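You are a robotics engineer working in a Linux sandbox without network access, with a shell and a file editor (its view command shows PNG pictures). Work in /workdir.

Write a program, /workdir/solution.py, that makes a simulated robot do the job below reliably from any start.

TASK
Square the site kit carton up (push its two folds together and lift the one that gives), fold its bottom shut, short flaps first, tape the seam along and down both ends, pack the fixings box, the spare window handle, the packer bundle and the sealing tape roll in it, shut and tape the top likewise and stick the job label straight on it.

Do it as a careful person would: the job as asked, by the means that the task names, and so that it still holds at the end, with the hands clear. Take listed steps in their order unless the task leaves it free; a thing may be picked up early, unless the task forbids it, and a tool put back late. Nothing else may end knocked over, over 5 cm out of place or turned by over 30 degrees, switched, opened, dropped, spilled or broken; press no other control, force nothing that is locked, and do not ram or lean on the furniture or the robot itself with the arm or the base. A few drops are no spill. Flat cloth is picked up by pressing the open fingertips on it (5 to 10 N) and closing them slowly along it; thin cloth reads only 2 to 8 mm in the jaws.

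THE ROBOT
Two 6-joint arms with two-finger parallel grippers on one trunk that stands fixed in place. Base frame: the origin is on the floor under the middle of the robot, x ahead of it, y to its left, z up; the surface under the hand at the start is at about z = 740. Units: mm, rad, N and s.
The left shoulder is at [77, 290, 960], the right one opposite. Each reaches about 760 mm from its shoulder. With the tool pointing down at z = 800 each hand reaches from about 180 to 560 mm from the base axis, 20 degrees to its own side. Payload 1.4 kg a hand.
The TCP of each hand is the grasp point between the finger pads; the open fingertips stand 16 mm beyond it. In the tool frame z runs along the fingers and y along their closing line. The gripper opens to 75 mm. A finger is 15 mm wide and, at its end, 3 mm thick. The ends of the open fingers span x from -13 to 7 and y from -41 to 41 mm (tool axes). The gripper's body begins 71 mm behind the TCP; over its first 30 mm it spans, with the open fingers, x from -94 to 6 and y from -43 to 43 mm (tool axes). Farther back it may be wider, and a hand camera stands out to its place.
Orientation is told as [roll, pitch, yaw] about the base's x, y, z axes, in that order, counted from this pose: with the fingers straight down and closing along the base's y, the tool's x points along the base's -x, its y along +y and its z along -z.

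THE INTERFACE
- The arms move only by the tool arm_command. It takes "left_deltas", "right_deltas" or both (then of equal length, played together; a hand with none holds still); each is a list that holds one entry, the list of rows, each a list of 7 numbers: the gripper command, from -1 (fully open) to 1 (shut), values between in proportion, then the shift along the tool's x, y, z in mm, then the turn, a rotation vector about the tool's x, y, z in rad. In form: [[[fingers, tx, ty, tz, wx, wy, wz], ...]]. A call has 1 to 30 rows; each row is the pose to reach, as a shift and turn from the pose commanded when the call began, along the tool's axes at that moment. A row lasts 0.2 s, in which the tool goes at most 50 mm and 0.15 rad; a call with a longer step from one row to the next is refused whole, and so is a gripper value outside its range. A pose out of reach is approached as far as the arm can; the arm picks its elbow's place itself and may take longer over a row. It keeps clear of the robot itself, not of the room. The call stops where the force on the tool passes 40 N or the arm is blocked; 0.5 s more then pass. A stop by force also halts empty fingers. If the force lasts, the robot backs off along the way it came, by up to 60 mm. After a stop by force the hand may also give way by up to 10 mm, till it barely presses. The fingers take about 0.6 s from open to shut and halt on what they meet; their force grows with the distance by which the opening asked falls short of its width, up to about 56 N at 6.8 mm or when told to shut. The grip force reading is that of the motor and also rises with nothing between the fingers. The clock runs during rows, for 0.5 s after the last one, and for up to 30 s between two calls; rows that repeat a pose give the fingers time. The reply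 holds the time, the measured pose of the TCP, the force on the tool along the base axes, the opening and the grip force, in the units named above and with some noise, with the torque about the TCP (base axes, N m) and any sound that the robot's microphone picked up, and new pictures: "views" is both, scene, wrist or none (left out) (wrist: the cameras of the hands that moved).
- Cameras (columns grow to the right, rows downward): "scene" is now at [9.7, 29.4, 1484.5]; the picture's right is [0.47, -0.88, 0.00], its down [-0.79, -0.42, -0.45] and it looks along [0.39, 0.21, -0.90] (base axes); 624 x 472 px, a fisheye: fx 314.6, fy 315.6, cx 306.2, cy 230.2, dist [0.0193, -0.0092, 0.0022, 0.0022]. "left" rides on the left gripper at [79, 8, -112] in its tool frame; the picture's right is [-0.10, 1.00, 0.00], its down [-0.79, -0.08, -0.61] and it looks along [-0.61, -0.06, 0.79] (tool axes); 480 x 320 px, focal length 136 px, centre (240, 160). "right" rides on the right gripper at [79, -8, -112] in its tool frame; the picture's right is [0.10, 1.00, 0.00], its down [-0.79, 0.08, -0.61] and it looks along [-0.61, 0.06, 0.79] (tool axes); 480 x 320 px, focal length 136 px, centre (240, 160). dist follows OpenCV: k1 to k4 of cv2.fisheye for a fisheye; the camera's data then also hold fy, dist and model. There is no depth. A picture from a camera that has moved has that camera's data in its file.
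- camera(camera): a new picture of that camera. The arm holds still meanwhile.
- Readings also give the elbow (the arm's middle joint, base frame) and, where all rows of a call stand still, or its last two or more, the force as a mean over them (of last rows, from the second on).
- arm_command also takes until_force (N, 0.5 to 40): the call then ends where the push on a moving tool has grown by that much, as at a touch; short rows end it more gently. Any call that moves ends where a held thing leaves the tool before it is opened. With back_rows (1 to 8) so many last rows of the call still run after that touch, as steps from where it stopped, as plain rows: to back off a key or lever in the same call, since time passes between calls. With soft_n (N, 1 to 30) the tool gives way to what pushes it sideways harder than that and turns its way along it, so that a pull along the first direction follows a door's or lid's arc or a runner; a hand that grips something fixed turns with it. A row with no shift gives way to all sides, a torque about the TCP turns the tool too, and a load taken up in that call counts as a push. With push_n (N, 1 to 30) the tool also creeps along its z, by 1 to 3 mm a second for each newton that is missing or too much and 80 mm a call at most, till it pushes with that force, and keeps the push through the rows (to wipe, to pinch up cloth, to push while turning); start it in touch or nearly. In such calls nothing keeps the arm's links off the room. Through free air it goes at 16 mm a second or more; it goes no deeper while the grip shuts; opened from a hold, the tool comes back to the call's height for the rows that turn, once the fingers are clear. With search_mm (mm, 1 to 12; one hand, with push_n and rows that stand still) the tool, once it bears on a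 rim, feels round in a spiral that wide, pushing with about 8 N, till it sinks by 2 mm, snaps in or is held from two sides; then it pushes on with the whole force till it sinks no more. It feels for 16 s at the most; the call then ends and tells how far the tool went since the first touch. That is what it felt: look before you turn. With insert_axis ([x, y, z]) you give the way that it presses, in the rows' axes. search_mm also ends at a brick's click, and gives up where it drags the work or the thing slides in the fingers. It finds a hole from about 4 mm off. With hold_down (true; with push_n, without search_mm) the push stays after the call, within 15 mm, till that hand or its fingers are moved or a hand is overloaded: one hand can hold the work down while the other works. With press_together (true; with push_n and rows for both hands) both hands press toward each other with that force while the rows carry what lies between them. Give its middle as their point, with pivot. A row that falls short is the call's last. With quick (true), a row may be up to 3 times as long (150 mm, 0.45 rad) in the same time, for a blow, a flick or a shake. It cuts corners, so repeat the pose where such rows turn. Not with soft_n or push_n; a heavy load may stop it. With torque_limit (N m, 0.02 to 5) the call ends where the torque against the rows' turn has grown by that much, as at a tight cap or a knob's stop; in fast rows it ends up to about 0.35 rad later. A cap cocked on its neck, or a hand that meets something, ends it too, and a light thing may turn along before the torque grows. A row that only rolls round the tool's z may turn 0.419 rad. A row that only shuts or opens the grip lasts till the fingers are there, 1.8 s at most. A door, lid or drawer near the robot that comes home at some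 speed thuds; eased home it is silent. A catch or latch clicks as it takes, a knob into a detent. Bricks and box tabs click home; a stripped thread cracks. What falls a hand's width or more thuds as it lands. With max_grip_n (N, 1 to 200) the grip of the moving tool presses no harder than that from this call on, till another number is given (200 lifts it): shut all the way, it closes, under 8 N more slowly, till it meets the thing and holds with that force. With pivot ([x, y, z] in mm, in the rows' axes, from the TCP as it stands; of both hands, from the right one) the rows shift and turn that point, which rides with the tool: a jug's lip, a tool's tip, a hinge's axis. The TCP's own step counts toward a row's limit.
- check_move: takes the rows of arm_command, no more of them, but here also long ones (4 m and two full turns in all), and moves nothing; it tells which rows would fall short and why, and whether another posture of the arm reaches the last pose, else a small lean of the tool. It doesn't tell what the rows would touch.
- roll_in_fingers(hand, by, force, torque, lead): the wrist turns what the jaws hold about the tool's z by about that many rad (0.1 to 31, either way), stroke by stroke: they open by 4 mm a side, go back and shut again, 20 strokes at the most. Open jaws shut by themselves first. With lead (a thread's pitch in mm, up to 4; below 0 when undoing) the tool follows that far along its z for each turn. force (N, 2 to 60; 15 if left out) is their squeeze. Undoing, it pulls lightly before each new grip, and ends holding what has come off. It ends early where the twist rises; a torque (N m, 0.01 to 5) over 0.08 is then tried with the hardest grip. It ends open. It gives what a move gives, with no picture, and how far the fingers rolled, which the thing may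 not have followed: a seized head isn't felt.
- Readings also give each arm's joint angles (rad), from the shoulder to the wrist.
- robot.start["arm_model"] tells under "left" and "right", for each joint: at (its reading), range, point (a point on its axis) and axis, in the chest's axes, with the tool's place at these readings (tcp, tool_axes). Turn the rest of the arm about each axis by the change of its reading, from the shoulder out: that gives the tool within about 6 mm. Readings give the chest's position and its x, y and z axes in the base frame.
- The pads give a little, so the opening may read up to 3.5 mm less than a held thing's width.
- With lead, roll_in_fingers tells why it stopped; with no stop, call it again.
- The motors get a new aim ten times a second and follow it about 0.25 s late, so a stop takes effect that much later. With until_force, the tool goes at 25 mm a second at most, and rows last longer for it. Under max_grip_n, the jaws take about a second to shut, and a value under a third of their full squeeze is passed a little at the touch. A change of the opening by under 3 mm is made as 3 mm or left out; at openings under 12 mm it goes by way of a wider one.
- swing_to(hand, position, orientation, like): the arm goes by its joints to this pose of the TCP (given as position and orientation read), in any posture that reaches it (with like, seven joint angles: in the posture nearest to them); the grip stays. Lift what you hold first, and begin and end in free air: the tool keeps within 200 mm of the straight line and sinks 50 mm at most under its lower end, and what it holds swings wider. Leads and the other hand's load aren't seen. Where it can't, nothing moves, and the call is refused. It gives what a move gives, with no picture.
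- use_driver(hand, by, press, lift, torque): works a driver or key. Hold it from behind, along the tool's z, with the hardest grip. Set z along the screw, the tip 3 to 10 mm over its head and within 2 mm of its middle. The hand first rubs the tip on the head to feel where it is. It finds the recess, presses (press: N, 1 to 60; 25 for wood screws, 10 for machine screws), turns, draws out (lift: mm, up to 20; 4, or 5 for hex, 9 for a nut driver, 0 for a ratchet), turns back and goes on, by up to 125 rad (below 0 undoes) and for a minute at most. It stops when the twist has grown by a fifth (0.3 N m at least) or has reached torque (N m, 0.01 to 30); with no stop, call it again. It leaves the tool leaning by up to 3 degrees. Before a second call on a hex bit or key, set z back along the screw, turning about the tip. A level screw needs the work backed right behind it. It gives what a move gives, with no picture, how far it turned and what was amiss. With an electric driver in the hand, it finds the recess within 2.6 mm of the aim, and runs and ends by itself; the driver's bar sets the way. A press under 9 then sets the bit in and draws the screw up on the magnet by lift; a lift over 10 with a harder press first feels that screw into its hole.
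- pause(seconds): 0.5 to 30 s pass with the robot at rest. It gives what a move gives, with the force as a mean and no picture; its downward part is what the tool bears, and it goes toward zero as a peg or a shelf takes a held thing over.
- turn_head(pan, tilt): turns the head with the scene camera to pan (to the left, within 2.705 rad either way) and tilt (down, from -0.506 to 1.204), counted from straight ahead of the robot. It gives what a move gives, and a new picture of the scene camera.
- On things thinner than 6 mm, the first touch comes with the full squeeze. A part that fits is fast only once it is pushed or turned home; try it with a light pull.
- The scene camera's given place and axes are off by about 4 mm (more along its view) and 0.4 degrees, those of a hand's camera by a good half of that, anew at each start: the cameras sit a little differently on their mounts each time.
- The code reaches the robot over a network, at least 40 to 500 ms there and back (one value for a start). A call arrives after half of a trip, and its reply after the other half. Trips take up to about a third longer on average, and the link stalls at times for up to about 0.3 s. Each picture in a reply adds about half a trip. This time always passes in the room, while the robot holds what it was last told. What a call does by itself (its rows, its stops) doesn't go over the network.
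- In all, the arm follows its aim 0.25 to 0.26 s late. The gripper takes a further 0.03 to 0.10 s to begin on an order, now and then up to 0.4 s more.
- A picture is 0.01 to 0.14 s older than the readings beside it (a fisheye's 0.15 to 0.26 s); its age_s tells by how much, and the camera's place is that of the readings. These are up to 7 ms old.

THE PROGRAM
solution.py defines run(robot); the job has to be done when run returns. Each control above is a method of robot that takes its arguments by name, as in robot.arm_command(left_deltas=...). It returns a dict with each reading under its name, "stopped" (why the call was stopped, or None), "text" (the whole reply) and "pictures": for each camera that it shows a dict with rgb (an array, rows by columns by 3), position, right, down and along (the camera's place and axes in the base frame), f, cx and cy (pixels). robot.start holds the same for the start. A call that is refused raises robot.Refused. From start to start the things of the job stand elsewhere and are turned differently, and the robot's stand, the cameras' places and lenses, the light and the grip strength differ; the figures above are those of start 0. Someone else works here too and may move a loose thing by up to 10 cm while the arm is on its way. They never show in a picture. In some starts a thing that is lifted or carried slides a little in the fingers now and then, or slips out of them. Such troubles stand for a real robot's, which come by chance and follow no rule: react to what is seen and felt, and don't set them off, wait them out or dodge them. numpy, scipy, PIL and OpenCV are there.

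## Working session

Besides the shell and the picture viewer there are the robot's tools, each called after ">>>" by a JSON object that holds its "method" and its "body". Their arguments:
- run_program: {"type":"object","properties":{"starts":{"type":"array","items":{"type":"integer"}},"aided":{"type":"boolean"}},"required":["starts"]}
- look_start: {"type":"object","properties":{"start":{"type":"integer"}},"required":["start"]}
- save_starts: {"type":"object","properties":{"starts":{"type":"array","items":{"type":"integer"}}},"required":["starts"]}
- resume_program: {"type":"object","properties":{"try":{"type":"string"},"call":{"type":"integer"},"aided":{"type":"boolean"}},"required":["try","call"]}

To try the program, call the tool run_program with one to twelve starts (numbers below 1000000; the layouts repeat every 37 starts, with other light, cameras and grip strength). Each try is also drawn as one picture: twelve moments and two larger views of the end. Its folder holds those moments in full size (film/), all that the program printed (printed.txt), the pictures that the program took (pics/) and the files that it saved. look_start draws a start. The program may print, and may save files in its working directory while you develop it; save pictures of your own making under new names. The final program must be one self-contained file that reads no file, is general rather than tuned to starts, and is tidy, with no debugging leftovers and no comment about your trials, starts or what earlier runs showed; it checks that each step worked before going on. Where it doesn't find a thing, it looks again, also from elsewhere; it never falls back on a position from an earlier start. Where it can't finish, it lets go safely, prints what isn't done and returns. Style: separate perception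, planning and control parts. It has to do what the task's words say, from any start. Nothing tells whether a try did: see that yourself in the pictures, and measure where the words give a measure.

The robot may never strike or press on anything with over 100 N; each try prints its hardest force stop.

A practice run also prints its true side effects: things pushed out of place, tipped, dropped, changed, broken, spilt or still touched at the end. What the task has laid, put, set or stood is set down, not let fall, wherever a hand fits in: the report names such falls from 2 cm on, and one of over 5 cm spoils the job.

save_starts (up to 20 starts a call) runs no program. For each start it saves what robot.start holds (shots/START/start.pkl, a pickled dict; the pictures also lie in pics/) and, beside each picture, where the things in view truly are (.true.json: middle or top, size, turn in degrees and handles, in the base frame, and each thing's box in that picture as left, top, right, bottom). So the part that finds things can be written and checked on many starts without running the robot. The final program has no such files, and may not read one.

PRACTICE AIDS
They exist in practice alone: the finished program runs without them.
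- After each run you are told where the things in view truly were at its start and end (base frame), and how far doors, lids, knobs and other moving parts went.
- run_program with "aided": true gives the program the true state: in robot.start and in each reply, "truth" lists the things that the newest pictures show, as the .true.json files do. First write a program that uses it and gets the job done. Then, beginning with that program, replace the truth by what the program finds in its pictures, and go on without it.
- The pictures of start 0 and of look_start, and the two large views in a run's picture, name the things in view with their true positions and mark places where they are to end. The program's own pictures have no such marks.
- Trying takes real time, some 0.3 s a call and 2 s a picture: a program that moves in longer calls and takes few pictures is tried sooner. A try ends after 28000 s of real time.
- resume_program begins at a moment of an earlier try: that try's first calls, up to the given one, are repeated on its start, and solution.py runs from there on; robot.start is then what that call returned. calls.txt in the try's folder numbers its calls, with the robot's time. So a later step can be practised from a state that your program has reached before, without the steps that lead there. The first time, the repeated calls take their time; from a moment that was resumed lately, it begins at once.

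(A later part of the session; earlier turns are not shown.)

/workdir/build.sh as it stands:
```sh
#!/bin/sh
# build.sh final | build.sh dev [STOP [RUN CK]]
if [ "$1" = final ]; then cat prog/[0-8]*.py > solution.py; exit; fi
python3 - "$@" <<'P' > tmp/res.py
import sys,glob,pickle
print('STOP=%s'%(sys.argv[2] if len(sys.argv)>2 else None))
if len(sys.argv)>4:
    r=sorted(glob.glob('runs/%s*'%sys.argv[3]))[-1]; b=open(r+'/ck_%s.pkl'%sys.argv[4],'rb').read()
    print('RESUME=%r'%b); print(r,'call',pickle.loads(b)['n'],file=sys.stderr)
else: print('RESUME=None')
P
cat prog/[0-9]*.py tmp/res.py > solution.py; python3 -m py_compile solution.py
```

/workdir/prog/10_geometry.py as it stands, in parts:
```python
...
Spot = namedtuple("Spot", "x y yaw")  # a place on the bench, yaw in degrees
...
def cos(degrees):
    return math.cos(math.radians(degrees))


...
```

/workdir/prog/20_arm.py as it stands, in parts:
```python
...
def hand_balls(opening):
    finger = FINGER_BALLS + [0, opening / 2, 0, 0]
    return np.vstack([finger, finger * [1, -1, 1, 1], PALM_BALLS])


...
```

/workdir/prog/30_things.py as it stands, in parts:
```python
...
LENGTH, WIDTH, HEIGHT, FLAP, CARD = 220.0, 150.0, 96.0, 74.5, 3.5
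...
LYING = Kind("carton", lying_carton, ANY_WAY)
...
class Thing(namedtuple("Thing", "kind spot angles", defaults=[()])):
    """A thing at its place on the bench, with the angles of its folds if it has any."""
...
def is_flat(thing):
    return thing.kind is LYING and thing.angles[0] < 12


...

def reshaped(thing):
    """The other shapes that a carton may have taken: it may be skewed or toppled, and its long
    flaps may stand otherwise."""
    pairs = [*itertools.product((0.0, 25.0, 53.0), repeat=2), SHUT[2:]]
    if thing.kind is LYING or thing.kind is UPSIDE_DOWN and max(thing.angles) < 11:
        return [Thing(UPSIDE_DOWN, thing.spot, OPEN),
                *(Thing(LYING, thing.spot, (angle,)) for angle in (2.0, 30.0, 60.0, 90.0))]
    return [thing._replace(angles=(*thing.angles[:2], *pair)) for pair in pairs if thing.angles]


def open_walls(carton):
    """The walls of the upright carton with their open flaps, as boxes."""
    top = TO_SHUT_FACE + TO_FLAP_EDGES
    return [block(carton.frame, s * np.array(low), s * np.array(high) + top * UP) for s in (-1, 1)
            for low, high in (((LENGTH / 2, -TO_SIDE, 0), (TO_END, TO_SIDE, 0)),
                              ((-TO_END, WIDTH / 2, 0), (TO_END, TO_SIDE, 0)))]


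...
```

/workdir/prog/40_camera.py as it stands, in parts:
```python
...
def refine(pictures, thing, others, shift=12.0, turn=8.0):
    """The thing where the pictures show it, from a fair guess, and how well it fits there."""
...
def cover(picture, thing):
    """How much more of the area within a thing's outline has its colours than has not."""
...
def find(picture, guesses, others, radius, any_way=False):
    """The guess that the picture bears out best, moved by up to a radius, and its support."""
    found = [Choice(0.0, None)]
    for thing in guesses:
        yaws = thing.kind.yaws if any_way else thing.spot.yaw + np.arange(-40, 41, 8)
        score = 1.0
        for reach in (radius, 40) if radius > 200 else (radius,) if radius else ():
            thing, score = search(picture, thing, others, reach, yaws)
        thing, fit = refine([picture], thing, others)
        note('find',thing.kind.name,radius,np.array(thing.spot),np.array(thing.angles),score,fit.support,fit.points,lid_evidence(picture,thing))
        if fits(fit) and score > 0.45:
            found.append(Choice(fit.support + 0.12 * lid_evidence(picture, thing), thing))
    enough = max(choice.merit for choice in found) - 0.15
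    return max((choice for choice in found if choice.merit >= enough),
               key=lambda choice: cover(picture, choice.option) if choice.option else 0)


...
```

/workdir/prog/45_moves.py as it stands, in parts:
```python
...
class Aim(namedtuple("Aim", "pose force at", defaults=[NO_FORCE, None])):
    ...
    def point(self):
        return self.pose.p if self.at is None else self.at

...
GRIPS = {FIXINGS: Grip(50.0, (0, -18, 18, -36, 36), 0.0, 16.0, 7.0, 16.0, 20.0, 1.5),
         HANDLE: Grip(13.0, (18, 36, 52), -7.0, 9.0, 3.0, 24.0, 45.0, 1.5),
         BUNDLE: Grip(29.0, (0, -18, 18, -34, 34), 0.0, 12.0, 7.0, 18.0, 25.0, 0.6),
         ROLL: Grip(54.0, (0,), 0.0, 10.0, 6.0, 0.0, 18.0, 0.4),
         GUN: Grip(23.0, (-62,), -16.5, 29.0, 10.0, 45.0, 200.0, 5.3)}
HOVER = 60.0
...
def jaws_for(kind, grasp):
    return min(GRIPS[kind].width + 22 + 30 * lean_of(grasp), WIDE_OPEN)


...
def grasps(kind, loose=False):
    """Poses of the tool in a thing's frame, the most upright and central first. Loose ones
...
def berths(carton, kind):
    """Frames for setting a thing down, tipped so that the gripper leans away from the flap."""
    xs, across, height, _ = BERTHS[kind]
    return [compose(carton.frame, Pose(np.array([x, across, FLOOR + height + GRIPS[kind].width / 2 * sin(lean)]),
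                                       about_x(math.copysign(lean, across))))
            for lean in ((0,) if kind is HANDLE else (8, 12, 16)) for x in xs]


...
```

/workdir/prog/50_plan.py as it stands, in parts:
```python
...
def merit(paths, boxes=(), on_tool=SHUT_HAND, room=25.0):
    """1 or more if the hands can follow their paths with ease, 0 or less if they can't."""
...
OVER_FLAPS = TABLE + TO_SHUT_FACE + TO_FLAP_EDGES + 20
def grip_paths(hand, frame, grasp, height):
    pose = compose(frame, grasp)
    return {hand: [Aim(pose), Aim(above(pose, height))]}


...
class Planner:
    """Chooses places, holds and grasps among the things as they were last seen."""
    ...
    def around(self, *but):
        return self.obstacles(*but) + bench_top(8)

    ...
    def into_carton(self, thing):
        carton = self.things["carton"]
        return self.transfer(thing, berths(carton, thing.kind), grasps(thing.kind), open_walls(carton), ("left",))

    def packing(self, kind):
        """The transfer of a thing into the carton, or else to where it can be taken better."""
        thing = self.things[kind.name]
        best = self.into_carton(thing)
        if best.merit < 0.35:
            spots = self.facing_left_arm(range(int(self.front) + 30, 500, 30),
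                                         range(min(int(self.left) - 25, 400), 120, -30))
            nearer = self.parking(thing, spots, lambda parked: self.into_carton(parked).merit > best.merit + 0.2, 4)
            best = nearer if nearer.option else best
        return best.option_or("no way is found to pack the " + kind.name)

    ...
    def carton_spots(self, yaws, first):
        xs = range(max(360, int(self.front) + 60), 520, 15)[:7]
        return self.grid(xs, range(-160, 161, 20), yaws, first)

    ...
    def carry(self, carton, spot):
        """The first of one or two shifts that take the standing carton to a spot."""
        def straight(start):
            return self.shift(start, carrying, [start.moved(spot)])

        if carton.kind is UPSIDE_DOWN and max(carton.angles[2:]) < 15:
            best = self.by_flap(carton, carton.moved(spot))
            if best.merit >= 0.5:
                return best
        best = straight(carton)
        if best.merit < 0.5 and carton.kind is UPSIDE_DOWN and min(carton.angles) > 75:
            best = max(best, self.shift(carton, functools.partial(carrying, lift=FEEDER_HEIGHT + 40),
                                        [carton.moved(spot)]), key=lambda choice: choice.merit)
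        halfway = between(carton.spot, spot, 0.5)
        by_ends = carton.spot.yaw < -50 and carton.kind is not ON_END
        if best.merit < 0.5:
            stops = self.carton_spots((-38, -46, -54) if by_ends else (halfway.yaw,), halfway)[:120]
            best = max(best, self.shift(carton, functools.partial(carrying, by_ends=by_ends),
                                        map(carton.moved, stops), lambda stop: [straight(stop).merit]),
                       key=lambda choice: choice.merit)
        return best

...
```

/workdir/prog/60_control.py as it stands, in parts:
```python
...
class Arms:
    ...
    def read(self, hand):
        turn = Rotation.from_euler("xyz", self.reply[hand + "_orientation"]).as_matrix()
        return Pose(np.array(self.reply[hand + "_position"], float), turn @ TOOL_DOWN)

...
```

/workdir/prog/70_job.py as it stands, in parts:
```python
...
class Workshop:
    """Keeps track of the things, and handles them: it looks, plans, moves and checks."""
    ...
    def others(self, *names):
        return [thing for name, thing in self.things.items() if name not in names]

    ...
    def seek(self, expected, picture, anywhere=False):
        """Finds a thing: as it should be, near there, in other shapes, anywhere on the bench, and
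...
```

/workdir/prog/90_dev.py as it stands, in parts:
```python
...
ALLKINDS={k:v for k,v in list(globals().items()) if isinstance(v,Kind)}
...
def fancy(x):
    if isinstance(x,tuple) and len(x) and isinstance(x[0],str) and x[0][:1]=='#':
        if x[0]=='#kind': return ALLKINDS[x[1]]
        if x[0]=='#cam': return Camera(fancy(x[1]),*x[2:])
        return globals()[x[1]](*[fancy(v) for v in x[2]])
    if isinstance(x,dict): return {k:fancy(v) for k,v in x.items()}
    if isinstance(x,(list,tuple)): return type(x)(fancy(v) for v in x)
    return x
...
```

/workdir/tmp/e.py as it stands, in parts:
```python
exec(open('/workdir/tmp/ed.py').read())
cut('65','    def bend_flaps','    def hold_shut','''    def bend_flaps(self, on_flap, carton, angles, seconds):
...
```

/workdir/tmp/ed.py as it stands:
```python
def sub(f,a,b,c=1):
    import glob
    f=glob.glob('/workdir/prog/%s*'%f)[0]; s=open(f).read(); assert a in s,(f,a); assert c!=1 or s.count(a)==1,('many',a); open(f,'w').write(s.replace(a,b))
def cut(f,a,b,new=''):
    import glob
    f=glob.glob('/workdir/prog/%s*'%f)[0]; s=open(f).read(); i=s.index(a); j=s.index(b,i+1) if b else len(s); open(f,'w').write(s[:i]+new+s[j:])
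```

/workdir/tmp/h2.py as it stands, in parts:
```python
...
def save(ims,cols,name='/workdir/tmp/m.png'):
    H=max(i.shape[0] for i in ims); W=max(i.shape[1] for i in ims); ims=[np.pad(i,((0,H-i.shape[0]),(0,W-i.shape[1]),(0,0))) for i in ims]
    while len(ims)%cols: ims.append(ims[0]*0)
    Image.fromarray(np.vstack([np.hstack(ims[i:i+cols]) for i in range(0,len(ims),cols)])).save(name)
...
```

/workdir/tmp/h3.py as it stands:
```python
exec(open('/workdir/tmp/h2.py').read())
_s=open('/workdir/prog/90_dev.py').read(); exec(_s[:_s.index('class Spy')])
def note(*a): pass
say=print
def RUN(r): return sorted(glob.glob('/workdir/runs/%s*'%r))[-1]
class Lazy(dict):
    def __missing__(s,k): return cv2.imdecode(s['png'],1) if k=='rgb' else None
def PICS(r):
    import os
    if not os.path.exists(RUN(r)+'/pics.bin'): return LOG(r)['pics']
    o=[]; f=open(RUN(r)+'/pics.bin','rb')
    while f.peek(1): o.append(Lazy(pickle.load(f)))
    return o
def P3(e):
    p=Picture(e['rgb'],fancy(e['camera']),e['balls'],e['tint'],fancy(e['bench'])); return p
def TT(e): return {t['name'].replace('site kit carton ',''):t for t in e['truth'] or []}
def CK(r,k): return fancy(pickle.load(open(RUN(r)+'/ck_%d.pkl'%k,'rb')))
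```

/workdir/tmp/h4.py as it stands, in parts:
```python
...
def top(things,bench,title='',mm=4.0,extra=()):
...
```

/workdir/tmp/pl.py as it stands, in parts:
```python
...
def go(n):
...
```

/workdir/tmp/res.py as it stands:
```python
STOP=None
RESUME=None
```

```bash
cd /workdir && python3 - <<'E'
exec(open('/workdir/tmp/ed.py').read())
sub('50',"xs = range(max(360, int(self.front) + 60), 520, 15)[:7]","xs = range(max(345, int(self.front) + 60), 520, 15)[:8]")
sub('50',"if by_ends else (halfway.yaw,), halfway)[:120]","if by_ends else (halfway.yaw, -3), halfway)[:160]")
E
cat > tmp/dbg33.py <<'E'
exec(open('/workdir/tmp/pl.py').read().split("if __name__")[0])
_p=Planner.packing
def packing(self,kind):
    t=self.things[kind.name]; b=self.into_carton(t)
    if b.merit<0.35:
        print(kind.name,np.round(t.spot),'carton',np.round(self.things['carton'].spot),b.merit)
        c=self.things['carton']; around=self.around(kind.name)
        for g in grasps(kind)[::2]+grasps(kind)[1::2]:
            pk=merit(grip_paths('left',t.frame,g,HOVER),around,hand_balls(jaws_for(kind,g)-2),8); pj=merit(grip_paths('left',t.frame,g,HOVER))
            pl=max(merit(grip_paths('left',tg,g,OVER_FLAPS-tg.p[2]),open_walls(c),hand_balls(GRIPS[kind].width+6),7) for tg in berths(c,kind))
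            if pl>0.3: print('  x',g.p[0],'z',g.R[:,2].round(2),'pick %.2f (joints %.2f) place %.2f'%(pk,pj,pl))
        IM.append(top(self.things.values(),self.bench,'x',2.5))
    return _p(self,kind)
Planner.packing=packing; IM=[]
for n in sys.argv[1:]: print(go(int(n))[0][-330:])
save(IM,3)
E
OMP_NUM_THREADS=1 python3 tmp/dbg33.py 33 31 21
```

```text
window handle [562. 270.  -2.] carton [454  80 -20] 0.08001620891695946
  x 52.0 z [ 0.3  0.  -0.9] pick 0.08 (joints 0.08) place 1.05
/0) s(0/0) wR(45/0) w(15/0) drag 480,-225,-90(2.1) up 439, -20,-80(2.2 52/16) T >F424,  20,-24(3.5) !!0.5 t(46/11)439,-600, 37(2.7) E >469,  20,-12(1.1) end 499,   0,-12(1.1) upr 469, -20,-20(1.2) P >454,  80,-20(0.9) 1.0 f(18/0) 0.1 w(18/0) 1.0 p(40/0) 1.1 s(0/0) S >454, -40,-24(0.9) T t(45/0) L l -30(1.2) t 3 0 0 4 0 1 3 0 0 0
 380, -75,-70(1.8) drag 365,-175,-90(3.5) up 390, -20,-90(0.7 52/30) T >F405,-120,-19(1.2) t(0/0)494,-525, 48(2.2) E >420,-160,  0(1.3) end 405, -80,  0(1.2) upr 405,-120,-20(1.1) P >345, -80,-20(0.7) 0.5 f(9/0) 0.8 w(18/0) 1.0 p(40/0) 1.1 s(0/0) S >450,-140,-24(0.6) T >420,-100,-24(0.6) t(0/0) L l -60(1.9) t 1 8 4 1 1 1 5 1 3 0
packer bundle [300. 274.  -3.] carton [360   0 -20] 0.0
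  x -18.0 z [ 0.2  0.  -1. ] pick -2.44 (joints -0.78) place 0.36
  x 0.0 z [ 0.3  0.  -0.9] pick -2.06 (joints -0.66) place 0.61
  x 0.0 z [ 0.5  0.  -0.9] pick -3.70 (joints -1.18) place 0.60
  x 18.0 z [ 0.5  0.  -0.9] pick -1.45 (joints -0.47) place 0.35
  x 18.0 z [ 0.6  0.  -0.8] pick -2.74 (joints -0.88) place 0.95
  x 34.0 z [ 0.6  0.  -0.8] pick -0.74 (joints -0.24) place 0.62
215 F 423, -63,-80 f(0/0) p(0/0) w(24/24) w(0/0) up 405, -20,-90(1.7 52/24) T >F420, -40,-19(3.1) t(0/0)489,-525, 47(2.2) E >450, -60,-12(3.6) end 420, -40,-12(1.6) upr 405, -40,-20(1.6) P >360,   0,-20(1.0) 1.0 f(18/0) 1.0 w(18/0) 0.0 p(0/0) 1.0 p(40/0) 1.1 s(0/0) S >450, -40,-24(1.0) T t(0/0) L l -60(1.2) t 3 0 0 0 1 0 7 1 0 0
```

View /workdir/tmp/m.png

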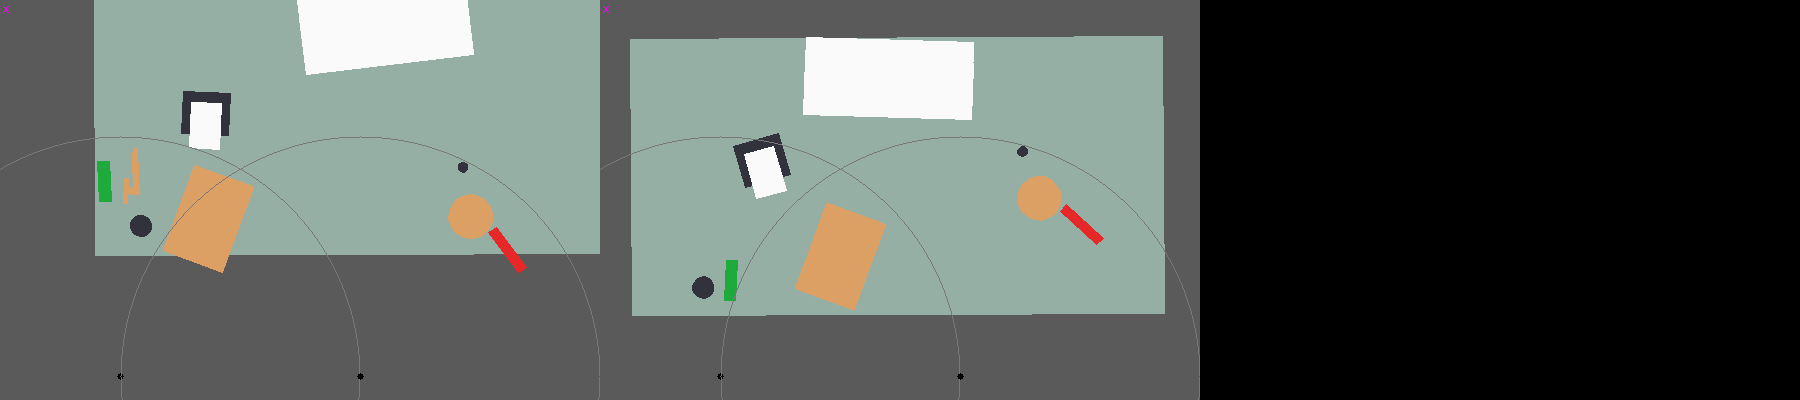

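```bash
cd /workdir && python3 - <<'E'
exec(open('/workdir/tmp/ed.py').read())
sub('50',"range(min(int(self.left) - 25, 400), 120, -30))","range(min(int(self.left) - 25, 400), -120, -20))")
E
OMP_NUM_THREADS=1 python3 tmp/dbg33.py 33 | tail -1
cat > tmp/sk.py <<'E'
exec(open('/workdir/tmp/h3.py').read())
class Ey:
    def __init__(s,p): s.p=p
    def head(s,pan=None): print('   (head turn)'); return s.p
def test(r,n,extra=None):
    e=[e for e in PICS(r) if e['n']==n][0]; T=fancy(e['things']); w=Workshop.__new__(Workshop); w.things=T; w.bench=fancy(e['bench']); p=P3(e); w.eyes=Ey(p)
    ex=[T['carton']]+(extra(T['carton']) if extra else [])
    t0=time.process_time(); c=w.seek(ex,p)
    print(r,n,'was',[k for k,v in ALLKINDS.items() if v is T['carton'].kind],np.round(T['carton'].spot),np.round(T['carton'].angles),'->',[k for k,v in ALLKINDS.items() if v is c.kind],np.round(c.spot),np.round(c.angles),'%.2f'%refine([p],c,w.others('carton'))[1].support,'%.1fs'%(time.process_time()-t0))
if __name__=='__main__':
    for n in (202,220,254,282): test('081_start308',n)
    for e in PICS('081_start311'):
        if e['cam']=='scene' and 170<e['n']<240: test('081_start311',e['n'])
    for n in (589,633,662): test('081_start304',n)
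E
OMP_NUM_THREADS=1 python3 tmp/sk.py
```

```text
/0) s(0/0) wR(45/0) w(15/0) drag 480,-225,-90(2.1) up 439, -20,-80(2.2 52/16) T >F424,  20,-24(3.5) !!0.5 t(46/11)439,-600, 37(2.7) E >469,  20,-12(1.1) end 499,   0,-12(1.1) upr 469, -20,-20(1.2) P >454,  80,-20(0.9) 1.0 f(18/0) 0.1 w(18/0) 1.0 p(40/0) 1.1 s(0/0) S >454, -40,-24(0.9) T t(45/0) L l -30(1.2) t 2 0 0 4 0 1 3 1 0 0
081_start308 202 was ['UPSIDE_DOWN'] [405 -20 -90] [0. 0. 0. 0.] -> ['LYING'] [325. -34. -85.] [91.] 0.96 0.6s
081_start308 220 was ['LYING'] [ 400. -200.  -80.] [94.] -> ['LYING'] [313. -66.   1.] [85.] 0.73 3.5s
081_start308 254 was ['LYING'] [ 420. -200.  -80.] [100.] -> ['LYING'] [ 313.  -47. -175.] [91.] 0.71 3.4s
081_start308 282 was ['LYING'] [ 313. -100.  -84.] [109.] -> ['LYING'] [ 313. -100.  -84.] [110.] 0.74 3.6s
081_start311 178 was ['UPSIDE_DOWN'] [436 -20 -80] [0. 0. 0. 0.] -> ['LYING'] [ 469.    6. -159.] [85.] 0.93 3.4s
081_start311 179 was ['UPSIDE_DOWN'] [407.  -1. -71.] [ 0. -0. -1. -0.] -> ['LYING'] [ 470.    6. -159.] [85.] 0.95 3.9s
081_start311 180 was ['UPSIDE_DOWN'] [406.  -2. -71.] [ 0. -0. -1. -0.] -> ['LYING'] [ 470.    6. -159.] [85.] 0.95 3.8s
081_start311 183 was ['UPSIDE_DOWN'] [406.  -2. -71.] [ 0. -1. -1. -0.] -> ['UPSIDE_DOWN'] [405.  -3. -71.] [ 0. -1. -2. -0.] 0.65 3.6s
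081_start311 195 was ['UPSIDE_DOWN'] [436 -20 -90] [ 0. -1. -1. -0.] -> ['LYING'] [ 470.    6. -159.] [85.] 0.95 3.8s
081_start311 198 was ['UPSIDE_DOWN'] [406.  -2. -71.] [ 0. -1. -2. -0.] -> ['UPSIDE_DOWN'] [399.  -5. -71.] [ 0. -1. -2. -0.] 0.66 4.0s
081_start311 210 was ['UPSIDE_DOWN'] [436 -20 -90] [ 0. -1. -2. -0.] -> ['LYING'] [ 470.    6. -159.] [85.] 0.95 4.4s
081_start311 213 was ['UPSIDE_DOWN'] [406.  -3. -71.] [ 0. -1. -2. -0.] -> ['UPSIDE_DOWN'] [398.  -5. -71.] [ 1. -1. -2. -0.] 0.66 4.3s
081_start311 225 was ['UPSIDE_DOWN'] [436 -20 -90] [ 0. -1. -2. -0.] -> ['LYING'] [ 469.    6. -159.] [85.] 0.94 4.5s
081_start311 228 was ['UPSIDE_DOWN'] [406.  -3. -71.] [ 1. -1. -2. -0.] -> ['UPSIDE_DOWN'] [399.  -5. -71.] [ 1. -1. -2. -0.] 0.69 4.3s
081_start304 589 was ['UPRIGHT'] [403.  62. -19.] [ 0. -0.  3. -1.] -> ['UPRIGHT'] [391.  82. -21.] [ 1.  0.  3. -1.] 0.95 0.1s
081_start304 633 was ['UPRIGHT'] [391.  82. -21.] [ 0.  1.  3. -1.] -> ['UPRIGHT'] [365. 101. -19.] [ 0.  1.  2. -0.] 0.76 4.0s
   (head turn)
081_start304 662 was ['UPRIGHT'] [365. 101. -19.] [ 0.  1.  2. -2.] -> ['UPRIGHT'] [373. 110. -16.] [ 0.  1.  1. 53.] 0.57 7.1s
```

```bash
cd /workdir && cat > tmp/sk2.py <<'E'
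exec(open('/workdir/tmp/sk.py').read().split("if __name__")[0])
def note(*a): print(*[('%.2f'%x if isinstance(x,(float,np.floating)) else x) for x in a])
test('081_start308',220)
e=[e for e in PICS('081_start308') if e['n']==220][0]; p=P3(e); T=fancy(e['things']); O=[t for n,t in T.items() if n!='carton']
ims=[]
for a in (55,65,75):
  for x,y in ((310,-30),(310,-50)):
    c,f=refine([p],Thing(LYING,Spot(x,y,-87),(float(a),)),O); print(a,x,y,np.round(c.spot),c.angles,f.support,f.points,cover(p,c))
E
OMP_NUM_THREADS=1 python3 tmp/sk2.py; sed -n '/^class Outline/,/^def fit_outlines/p' prog/40_camera.py
```

```text
find carton 0 [ 400. -200.  -80.] [93.9] 1.00 0.00 144 0
find carton 130 [318.  -75.7 -88. ] [90.5] 0.75 0.73 133 0
find carton 130 [291.4 -50.1 -81.9] [ 0.  -1.  -0.1  0.1] 0.73 0.37 126 0
find carton 130 [422.5 -74.1 -89.9] [2.] 0.68 0.22 168 0
find carton 130 [323.8 -65.1 -40.2] [29.6] 0.64 0.04 133 0
find carton 130 [ 362.6  -67.4 -122. ] [64.1] 0.66 0.16 138 0
find carton 130 [333.6 -64.2 -62. ] [90.1] 0.74 0.16 125 0
find carton 660 [312.9 -66.5   1.4] [84.7] 0.79 0.73 149 0
find carton 660 [297.3 -46.7 -87.6] [-1.2 -1.6 -0.3 -0. ] 0.83 0.67 126 0
find carton 660 [ 428.1 -137.7  100.8] [2.] 0.81 0.19 155 0
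find carton 660 [ 387.6 -135.9   99.9] [29.1] 0.82 0.31 123 0
find carton 660 [ 419.3  -68.6 -177.7] [59.] 0.80 0.58 124 0
find carton 660 [ 312.5  -66.6 -178.8] [95.5] 0.79 0.74 152 0
081_start308 220 was ['LYING'] [ 400. -200.  -80.] [94.] -> ['LYING'] [313. -66.   1.] [85.] 0.73 4.3s
55 310 -30 [324. -12. -87.] (np.float64(63.185837272907555),) 0.9626865671641791 134 5288.042
55 310 -50 [321. -46. -89.] (np.float64(71.90741687319996),) 0.4965986394557823 147 4712.173
65 310 -30 [324. -13. -87.] (np.float64(63.47609248582401),) 0.9552238805970149 134 5291.083
65 310 -50 [321. -39. -89.] (np.float64(75.17776653921524),) 0.7346938775510204 147 5010.9287
75 310 -30 [324. -13. -87.] (np.float64(63.76676772970528),) 0.9552238805970149 134 5289.5244
75 310 -50 [320. -44. -89.] (np.float64(77.43387295695523),) 0.738255033557047 149 4936.0684
class Outline:
    """Points along the outline of some solids as a picture shows them, each between two corners."""

    def __init__(self, picture, solids, others=()):
        eye = picture.camera.pose.p
        points = np.vstack([solid.points for solid in solids])
        towards = -UP if eye[2] > points[:, 2].max() + 40 else unit(points.mean(0) - eye)
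        axes = tool_axes(towards, np.array([0.6, 0.7, 0.4]))

        def flat(places):
            local = (places - eye) @ axes
            return (local[:, :2] / np.maximum(local[:, 2:], 1.0)).astype(np.float32)

        shapes = list(solids) + [s for s in others if np.all((s.points - eye) @ towards > 10)]
        hulls = [cv2.convexHull(flat(s.points), returnPoints=False)[:, 0] for s in shapes]
        firsts = np.cumsum([0] + [len(solid.points) for solid in solids])
        rows = []
        for k, (solid, hull) in enumerate(zip(solids, hulls)):
            for i, j in zip(hull + firsts[k], np.roll(hull, -1) + firsts[k]):
                seen = np.linalg.norm(cross(unit(points[i] - eye), unit(points[j] - eye)))
                count = int(seen * picture.camera.focal[0] / 2.5 + 0.7)
                rows += [(k, i, j, (n + 0.5) / count) for n in range(count)]
        rows = np.array(rows).reshape(-1, 4)
        self.solid, self.start, self.end = rows[:, :3].T.astype(int)
        self.share = rows[:, 3:]
        places = self.places(solids)
        keep = picture.shows(places)
        pixel, on_edge = 1 / picture.camera.focal[0], flat(places)
        normals = outward(flat(points[self.end]) - flat(points[self.start]))
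        far = [np.linalg.norm(s.points.mean(0) - eye) for s in shapes]
        for k, (shape, hull) in enumerate(zip(shapes, hulls)):
            alike = np.array([s.colour == shape.colour or (s.colour != "white" if k < len(solids) else
                                                         s.colour == "bench" or far[k] < far[n])
                              for n, s in enumerate(solids)])
            polygon = flat(shape.points)[hull]
            hidden = (within(polygon, on_edge, -pixel if k < len(solids) else 2 * pixel)
                      | within(polygon, on_edge + 2 * pixel * normals, pixel / 2))
            keep &= ~(alike[self.solid] & (self.solid != k) & hidden)
        self.solid, self.start, self.end, self.share = (
            part[keep] for part in (self.solid, self.start, self.end, self.share))

    def places(self, solids, further=0.0):
        points = np.vstack([solid.points for solid in solids])
        return points[self.start] + (points[self.end] - points[self.start]) * (self.share + further)


def outward(edges):
    return edges[:, ::-1] * (1, -1) / np.maximum(np.linalg.norm(edges, axis=1)[:, None], 1e-9)


def within(polygon, points, margin):
    normals = outward(np.roll(polygon, -1, axis=0) - polygon)
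    return np.all(points @ normals.T - (polygon * normals).sum(1) < margin, axis=1)


def find_edges(picture, outline, solids, camera, reach):
    """For each point of an outline: the outward normal, the pixel along it where the solid's
    colour ends, and whether it clearly does."""
    pixels = camera.project(outline.places(solids))
    normals = outward(camera.project(outline.places(solids, 0.01)) - pixels)
    steps = np.arange(-reach - 4, reach + 4.1, 0.5)
    lines = pixels[:, None] + normals[:, None] * steps[:, None]
    match = np.zeros(lines.shape[:2], np.float32)
    for k in set(outline.solid):
        mine = outline.solid == k
        match[mine] = sample(picture.colours[solids[k].colour], lines[mine])
    kernel = np.array([[1, 1, 1, 1, 1, 0.5, 0, -0.5, -1, -1, -1, -1, -1]], np.float32) / 5.5
    fall = cv2.filter2D(np.clip(match, 0, 1), -1, kernel)
    best = (fall - 0.35 * (steps / (reach + 2)) ** 2)[:, 8:-8].argmax(axis=1) + 8
    change = np.gradient(sample(picture.rgb, lines), axis=1)
    change = (change ** 2).sum(axis=2) + 8 * ((change - change.mean(2, keepdims=True)) ** 2).sum(axis=2)
    steep, offset = change * np.maximum(-np.gradient(match, axis=1), 0) + 1e-9, steps[best]
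    for _ in range(2):
        weights = steep * (np.abs(steps - offset[:, None]) < 2.1)
        offset = weights @ steps / weights.sum(1)
    return normals, pixels + normals * offset[:, None], fall[np.arange(len(best)), best] > 0.35


Fit = namedtuple("Fit", "values support points")


def fit_outlines(views, guess, spread, reaches):
```

```bash
cd /workdir && python3 - <<'E'
exec(open('/workdir/tmp/ed.py').read())
sub('40','''        thing, fit = refine([picture], thing, others)
        note('find',''','''        thing, fit = refine([picture], thing, others)
        if fit.support < 0.85:
            thing, fit = max([(thing, fit), *(refine([picture], guess, others) for guess in skewed(thing))],
                             key=lambda fitted: fitted[1].support)
        note('find',''')
sub('30','''def reshaped(thing):''','''def skewed(thing):
    """The lying tube with its walls leaning otherwise under the same top."""
    angles = (45.0, 60.0, 75.0, 90.0, 110.0) if thing.kind is LYING and not is_flat(thing) else ()
    return [Thing(LYING, Spot(*point(thing.frame, WIDTH * (cos(thing.angles[0]) - cos(angle)), 0, 0)[:2],
                              thing.spot.yaw), (angle,)) for angle in angles]


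def reshaped(thing):''')
sub('30',"for angle in (2.0, 30.0, 60.0, 90.0))]","for angle in (2.0, 35.0, 90.0))]")
E
OMP_NUM_THREADS=1 python3 tmp/sk.py | head -6; ./build.sh dev
```

```text
081_start308 202 was ['UPSIDE_DOWN'] [405 -20 -90] [0. 0. 0. 0.] -> ['LYING'] [325. -34. -85.] [91.] 0.96 0.7s
081_start308 220 was ['LYING'] [ 400. -200.  -80.] [94.] -> ['LYING'] [324. -11. -87.] [62.] 0.96 0.8s
081_start308 254 was ['LYING'] [ 420. -200.  -80.] [100.] -> ['LYING'] [314.   9. -85.] [61.] 0.95 0.9s
081_start308 282 was ['LYING'] [ 313. -100.  -84.] [109.] -> ['LYING'] [308.  14. -84.] [62.] 0.96 0.1s
081_start311 178 was ['UPSIDE_DOWN'] [436 -20 -80] [0. 0. 0. 0.] -> ['LYING'] [ 469.    6. -159.] [85.] 0.93 3.3s
081_start311 179 was ['UPSIDE_DOWN'] [407.  -1. -71.] [ 0. -0. -1. -0.] -> ['LYING'] [ 470.    6. -159.] [85.] 0.95 3.5s
```

>>> {"method": "run_program", "body": {"starts": [304,305,306,308,311,327,349,351,352,353,354,357]}}

```text
start 304: the program ran to its end; ended at 526 s after 191 calls; force stops 0; side effects: none; picture: runs/082_start304/film.png
truly, at the start (base frame, mm): site kit carton middle [398.0, -279.0, 742.0], turned -66.0 degrees; fixings box middle [409.0, -76.0, 756.0], turned -4.0 degrees; site kit carton inside top [359.0, -296.0, 818.0], turned -66.0 degrees; spare window handle middle [449.0, 60.0, 749.0], turned 95.0 degrees; packer bundle middle [594.0, 82.0, 752.0], turned -109.0 degrees; sealing tape roll middle [363.0, 79.0, 750.0], turned -78.0 degrees; job label middle [550.0, -70.0, 815.0], turned -102.0 degrees; site kit carton left bottom flap middle [308.0, -280.0, 748.0], turned to 0.0 degrees (shut 90.0, open 0.0); site kit carton front bottom flap middle [319.0, -314.0, 742.0], turned to 0.0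 degrees (shut 90.0, open 0.0); site kit carton left wall middle [383.0, -247.0, 748.0], turned to 2.0 degrees (shut 90.0, open 0.0); site kit carton back bottom flap middle [379.0, -451.0, 751.0], turned to 0.0 degrees (shut 90.0, open 0.0); site kit carton left top flap middle [459.0, -214.0, 748.0], turned to 0.0 degrees (shut 90.0, open 0.0); site kit carton back wall middle [458.0, -416.0, 751.0], turned to 178.0 degrees (shut 90.0, open 0.0); site kit carton front top flap middle [477.0, -244.0, 742.0], turned to 0.0 degrees (shut 90.0, open 0.0); site kit carton back top flap middle [537.0, -381.0, 751.0], turned to 0.0 degrees (shut 90.0, open 0.0); label feeder middle [575.0, -76.0, 777.0], turned -102.0 degrees
truly, at the end (base frame, mm): site kit carton middle [356.0, -235.0, 742.0], turned -84.0 degrees; fixings box middle [336.0, 286.0, 756.0], turned -2.0 degrees; site kit carton inside top [314.0, -240.0, 818.0], turned -84.0 degrees; spare window handle middle [340.0, 220.0, 749.0], turned -8.0 degrees; packer bundle middle [457.0, 304.0, 752.0], turned 178.0 degrees; sealing tape roll middle [459.0, 233.0, 750.0], turned -81.0 degrees; job label middle [550.0, -70.0, 815.0], turned -102.0 degrees; site kit carton left wall middle [352.0, -201.0, 748.0], turned to 2.0 degrees (shut 90.0, open 0.0); site kit carton back wall middle [372.0, -384.0, 751.0], turned to 178.0 degrees (shut 90.0, open 0.0); site kit carton left top flap middle [434.0, -192.0, 748.0], turned to 0.0 degrees (shut 90.0, open 0.0); site kit carton right bottom flap middle [294.0, -428.0, 744.0], turned to -0.1 degrees (shut 90.0, open 0.0); site kit carton left bottom flap middle [270.0, -209.0, 748.0], turned to 0.0 degrees (shut 90.0, open 0.0); site kit carton back bottom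 flap middle [286.0, -394.0, 751.0], turned to 0.5 degrees (shut 90.0, open 0.0); site kit carton front top flap middle [442.0, -226.0, 742.0], turned to 0.0 degrees (shut 90.0, open 0.0); site kit carton back top flap middle [458.0, -375.0, 751.0], turned to 0.0 degrees (shut 90.0, open 0.0); site kit carton front bottom flap middle [270.0, -245.0, 742.0], turned to 0.0 degrees (shut 90.0, open 0.0)
truly, parts that move: site kit carton left bottom flap turns from 90 (shut) to 0 (open) degrees: 0 at the start, 0 to 0 on the way, 0 at the end; site kit carton front bottom flap turns from 90 (shut) to 0 (open) degrees: 0 at the start, 0 to 0 on the way, 0 at the end; site kit carton left wall turns from 90 (shut) to 0 (open) degrees: 2 at the start, 2 to 2 on the way, 2 at the end; site kit carton back bottom flap turns from 90 (shut) to 0 (open) degrees: 0 at the start, 0 to 0.5 on the way, 0.5 at the end; site kit carton left top flap turns from 90 (shut) to 0 (open) degrees: 0 at the start, 0 to 0 on the way, 0 at the end; site kit carton back wall turns from 90 (shut) to 0 (open) degrees: 178 at the start, 178 to 178 on the way, 178 at the end; site kit carton front top flap turns from 90 (shut) to 0 (open) degrees: 0 at the start, 0 to 0 on the way, 0 at the end; site kit carton back top flap turns from 90 (shut) to 0 (open) degrees: 0 at the start, 0 to 0 on the way, 0 at the end
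#164 TROUBLE the carton has been moved
#173 TROUBLE the carton has been moved
#182 TROUBLE the carton has been moved
#191 TROUBLE the carton has been moved
#191 FAILED in 2 square the carton up Trouble('the carton has been moved')
  File "solution.py", line 2960, in attempt

start 305: the program ran to its end; ended at 2296 s after 964 calls; force stops 0; side effects: none; picture: runs/082_start305/film.png
truly, at the start (base frame, mm): fixings box middle [407.0, 90.0, 756.0], turned -100.0 degrees; site kit carton inside top [507.0, -156.0, 818.0], turned -129.0 degrees; spare window handle middle [600.0, -23.0, 749.0], turned 0.0 degrees; packer bundle middle [315.0, 175.0, 752.0], turned 73.0 degrees; sealing tape roll middle [403.0, 255.0, 750.0], turned -78.0 degrees; job label middle [556.0, 96.0, 815.0], turned -97.0 degrees; site kit carton back bottom flap middle [379.0, -245.0, 751.0], turned to 0.0 degrees (shut 90.0, open 0.0); site kit carton right bottom flap middle [360.0, -275.0, 744.0], turned to -0.0 degrees (shut 90.0, open 0.0); site kit carton back wall middle [446.0, -299.0, 751.0], turned to 178.0 degrees (shut 90.0, open 0.0); site kit carton front bottom flap middle [473.0, -128.0, 742.0], turned to 0.0 degrees (shut 90.0, open 0.0); site kit carton left bottom flap middle [498.0, -103.0, 748.0], turned to 0.0 degrees (shut 90.0, open 0.0); site kit carton left wall middle [562.0, -155.0, 748.0], turned to 2.0 degrees (shut 90.0, open 0.0); site kit carton back top flap middle [513.0, -353.0, 751.0], turned to 0.0 degrees (shut 90.0, open 0.0); site kit carton left top flap middle [626.0, -207.0, 748.0], turned to 0.0 degrees (shut 90.0, open 0.0)
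truly, at the end (base frame, mm): site kit carton middle [416.0, -125.0, 790.0], turned 157.0 degrees; sealing tape roll middle [443.0, -72.0, 789.0], turned -100.0 degrees; job label middle [458.0, -25.0, 840.0], turned -113.0 degrees
truly, parts that move: site kit carton back bottom flap turns from 90 (shut) to 0 (open) degrees: 0 at the start, -8.2 to 90.1 on the way, 90 at the end; site kit carton right bottom flap turns from 90 (shut) to 0 (open) degrees: -0 at the start, -0 to 150.3 on the way, 89.7 at the end; site kit carton back wall turns from 90 (shut) to 0 (open) degrees: 178 at the start, 45 to 178 on the way, 90.4 at the end; site kit carton front bottom flap turns from 90 (shut) to 0 (open) degrees: 0 at the start, -0.4 to 90.3 on the way, 90 at the end; site kit carton left bottom flap turns from 90 (shut) to 0 (open) degrees: 0 at the start, 0 to 146.5 on the way, 89.7 at the end; site kit carton left wall turns from 90 (shut) to 0 (open) degrees: 2 at the start, 2 to 135 on the way, 89.6 at the end; site kit carton back top flap turns from 90 (shut) to 0 (open) degrees: 0 at the start, -0.1 to 90.3 on the way, 90.3 at the end; site kit carton left top flap turns from 90 (shut) to 0 (open) degrees: 0 at the start, -10.1 to 144 on the way, 90 at the end
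#35 TROUBLE the fixings box has been moved
#964 ended after 18 press it on

start 306: the program ran to its end; ended at 2189 s after 938 calls; force stops 0; side effects: none; picture: runs/082_start306/film.png
truly, at the start (base frame, mm): site kit carton middle [488.0, -149.0, 742.0], turned -85.0 degrees; fixings box middle [413.0, 76.0, 756.0], turned 142.0 degrees; site kit carton inside top [446.0, -152.0, 818.0], turned -85.0 degrees; spare window handle middle [538.0, 229.0, 749.0], turned -115.0 degrees; packer bundle middle [565.0, 47.0, 752.0], turned -173.0 degrees; sealing tape roll middle [409.0, 235.0, 750.0], turned 126.0 degrees; job label middle [698.0, 167.0, 815.0], turned -103.0 degrees; site kit carton front bottom flap middle [402.0, -156.0, 742.0], turned to 0.0 degrees (shut 90.0, open 0.0); site kit carton left bottom flap middle [403.0, -121.0, 748.0], turned to 0.0 degrees (shut 90.0, open 0.0); site kit carton back bottom flap middle [416.0, -306.0, 751.0], turned to 0.0 degrees (shut 90.0, open 0.0); site kit carton left wall middle [485.0, -114.0, 748.0], turned to 2.0 degrees (shut 90.0, open 0.0); site kit carton back wall middle [502.0, -298.0, 751.0], turned to 178.0 degrees (shut 90.0, open 0.0); site kit carton left top flap middle [567.0, -106.0, 748.0], turned to 0.0 degrees (shut 90.0, open 0.0); site kit carton front top flap middle [574.0, -141.0, 742.0], turned to 0.0 degrees (shut 90.0, open 0.0); site kit carton back top flap middle [588.0, -290.0, 751.0], turned to 0.0 degrees (shut 90.0, open 0.0); red tape gun middle [502.0, -504.0, 769.0], turned -4.0 degrees
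truly, at the end (base frame, mm): site kit carton middle [407.0, -107.0, 790.0], turned 162.0 degrees; sealing tape roll middle [431.0, -51.0, 789.0], turned 111.0 degrees; job label middle [439.0, -1.0, 840.0], turned -108.0 degrees
truly, parts that move: site kit carton front bottom flap turns from 90 (shut) to 0 (open) degrees: 0 at the start, -3.4 to 90.3 on the way, 90.1 at the end; site kit carton left bottom flap turns from 90 (shut) to 0 (open) degrees: 0 at the start, 0 to 147.1 on the way, 89.7 at the end; site kit carton back bottom flap turns from 90 (shut) to 0 (open) degrees: 0 at the start, -6.8 to 90.1 on the way, 90 at the end; site kit carton left wall turns from 90 (shut) to 0 (open) degrees: 2 at the start, 2 to 131.2 on the way, 89.6 at the end; site kit carton back wall turns from 90 (shut) to 0 (open) degrees: 178 at the start, 48.8 to 178 on the way, 90.4 at the end; site kit carton left top flap turns from 90 (shut) to 0 (open) degrees: 0 at the start, -0.2 to 141.5 on the way, 86.9 at the end; site kit carton front top flap turns from 90 (shut) to 0 (open) degrees: 0 at the start, -1 to 90.3 on the way, 90.1 at the end; site kit carton back top flap turns from 90 (shut) to 0 (open) degrees: 0 at the start, -0.6 to 90.3 on the way, 90.2 at the end
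#938 ended after 18 press it on

start 308: the program ran to its end; ended at 2146 s after 1002 calls; force stops 0; side effects: none; picture: runs/082_start308/film.png
truly, at the start (base frame, mm): site kit carton middle [463.0, -283.0, 742.0], turned -80.0 degrees; fixings box middle [353.0, -49.0, 756.0], turned 21.0 degrees; site kit carton inside top [422.0, -291.0, 818.0], turned -80.0 degrees; spare window handle middle [605.0, 141.0, 749.0], turned 126.0 degrees; packer bundle middle [340.0, 84.0, 752.0], turned 73.0 degrees; sealing tape roll middle [458.0, 164.0, 750.0], turned 55.0 degrees; job label middle [617.0, -18.0, 815.0], turned -89.0 degrees; site kit carton left bottom flap middle [376.0, -264.0, 748.0], turned to 0.0 degrees (shut 90.0, open 0.0); site kit carton front bottom flap middle [378.0, -299.0, 742.0], turned to 0.0 degrees (shut 90.0, open 0.0); site kit carton left wall middle [457.0, -249.0, 748.0], turned to 2.0 degrees (shut 90.0, open 0.0); site kit carton left top flap middle [538.0, -234.0, 748.0], turned to 0.0 degrees (shut 90.0, open 0.0); site kit carton front top flap middle [548.0, -268.0, 742.0], turned to 0.0 degrees (shut 90.0, open 0.0); site kit carton back bottom flap middle [405.0, -446.0, 751.0], turned to 0.0 degrees (shut 90.0, open 0.0); site kit carton back wall middle [490.0, -431.0, 751.0], turned to 178.0 degrees (shut 90.0, open 0.0); site kit carton back top flap middle [575.0, -415.0, 751.0], turned to 0.0 degrees (shut 90.0, open 0.0); label feeder middle [643.0, -17.0, 777.0], turned -89.0 degrees
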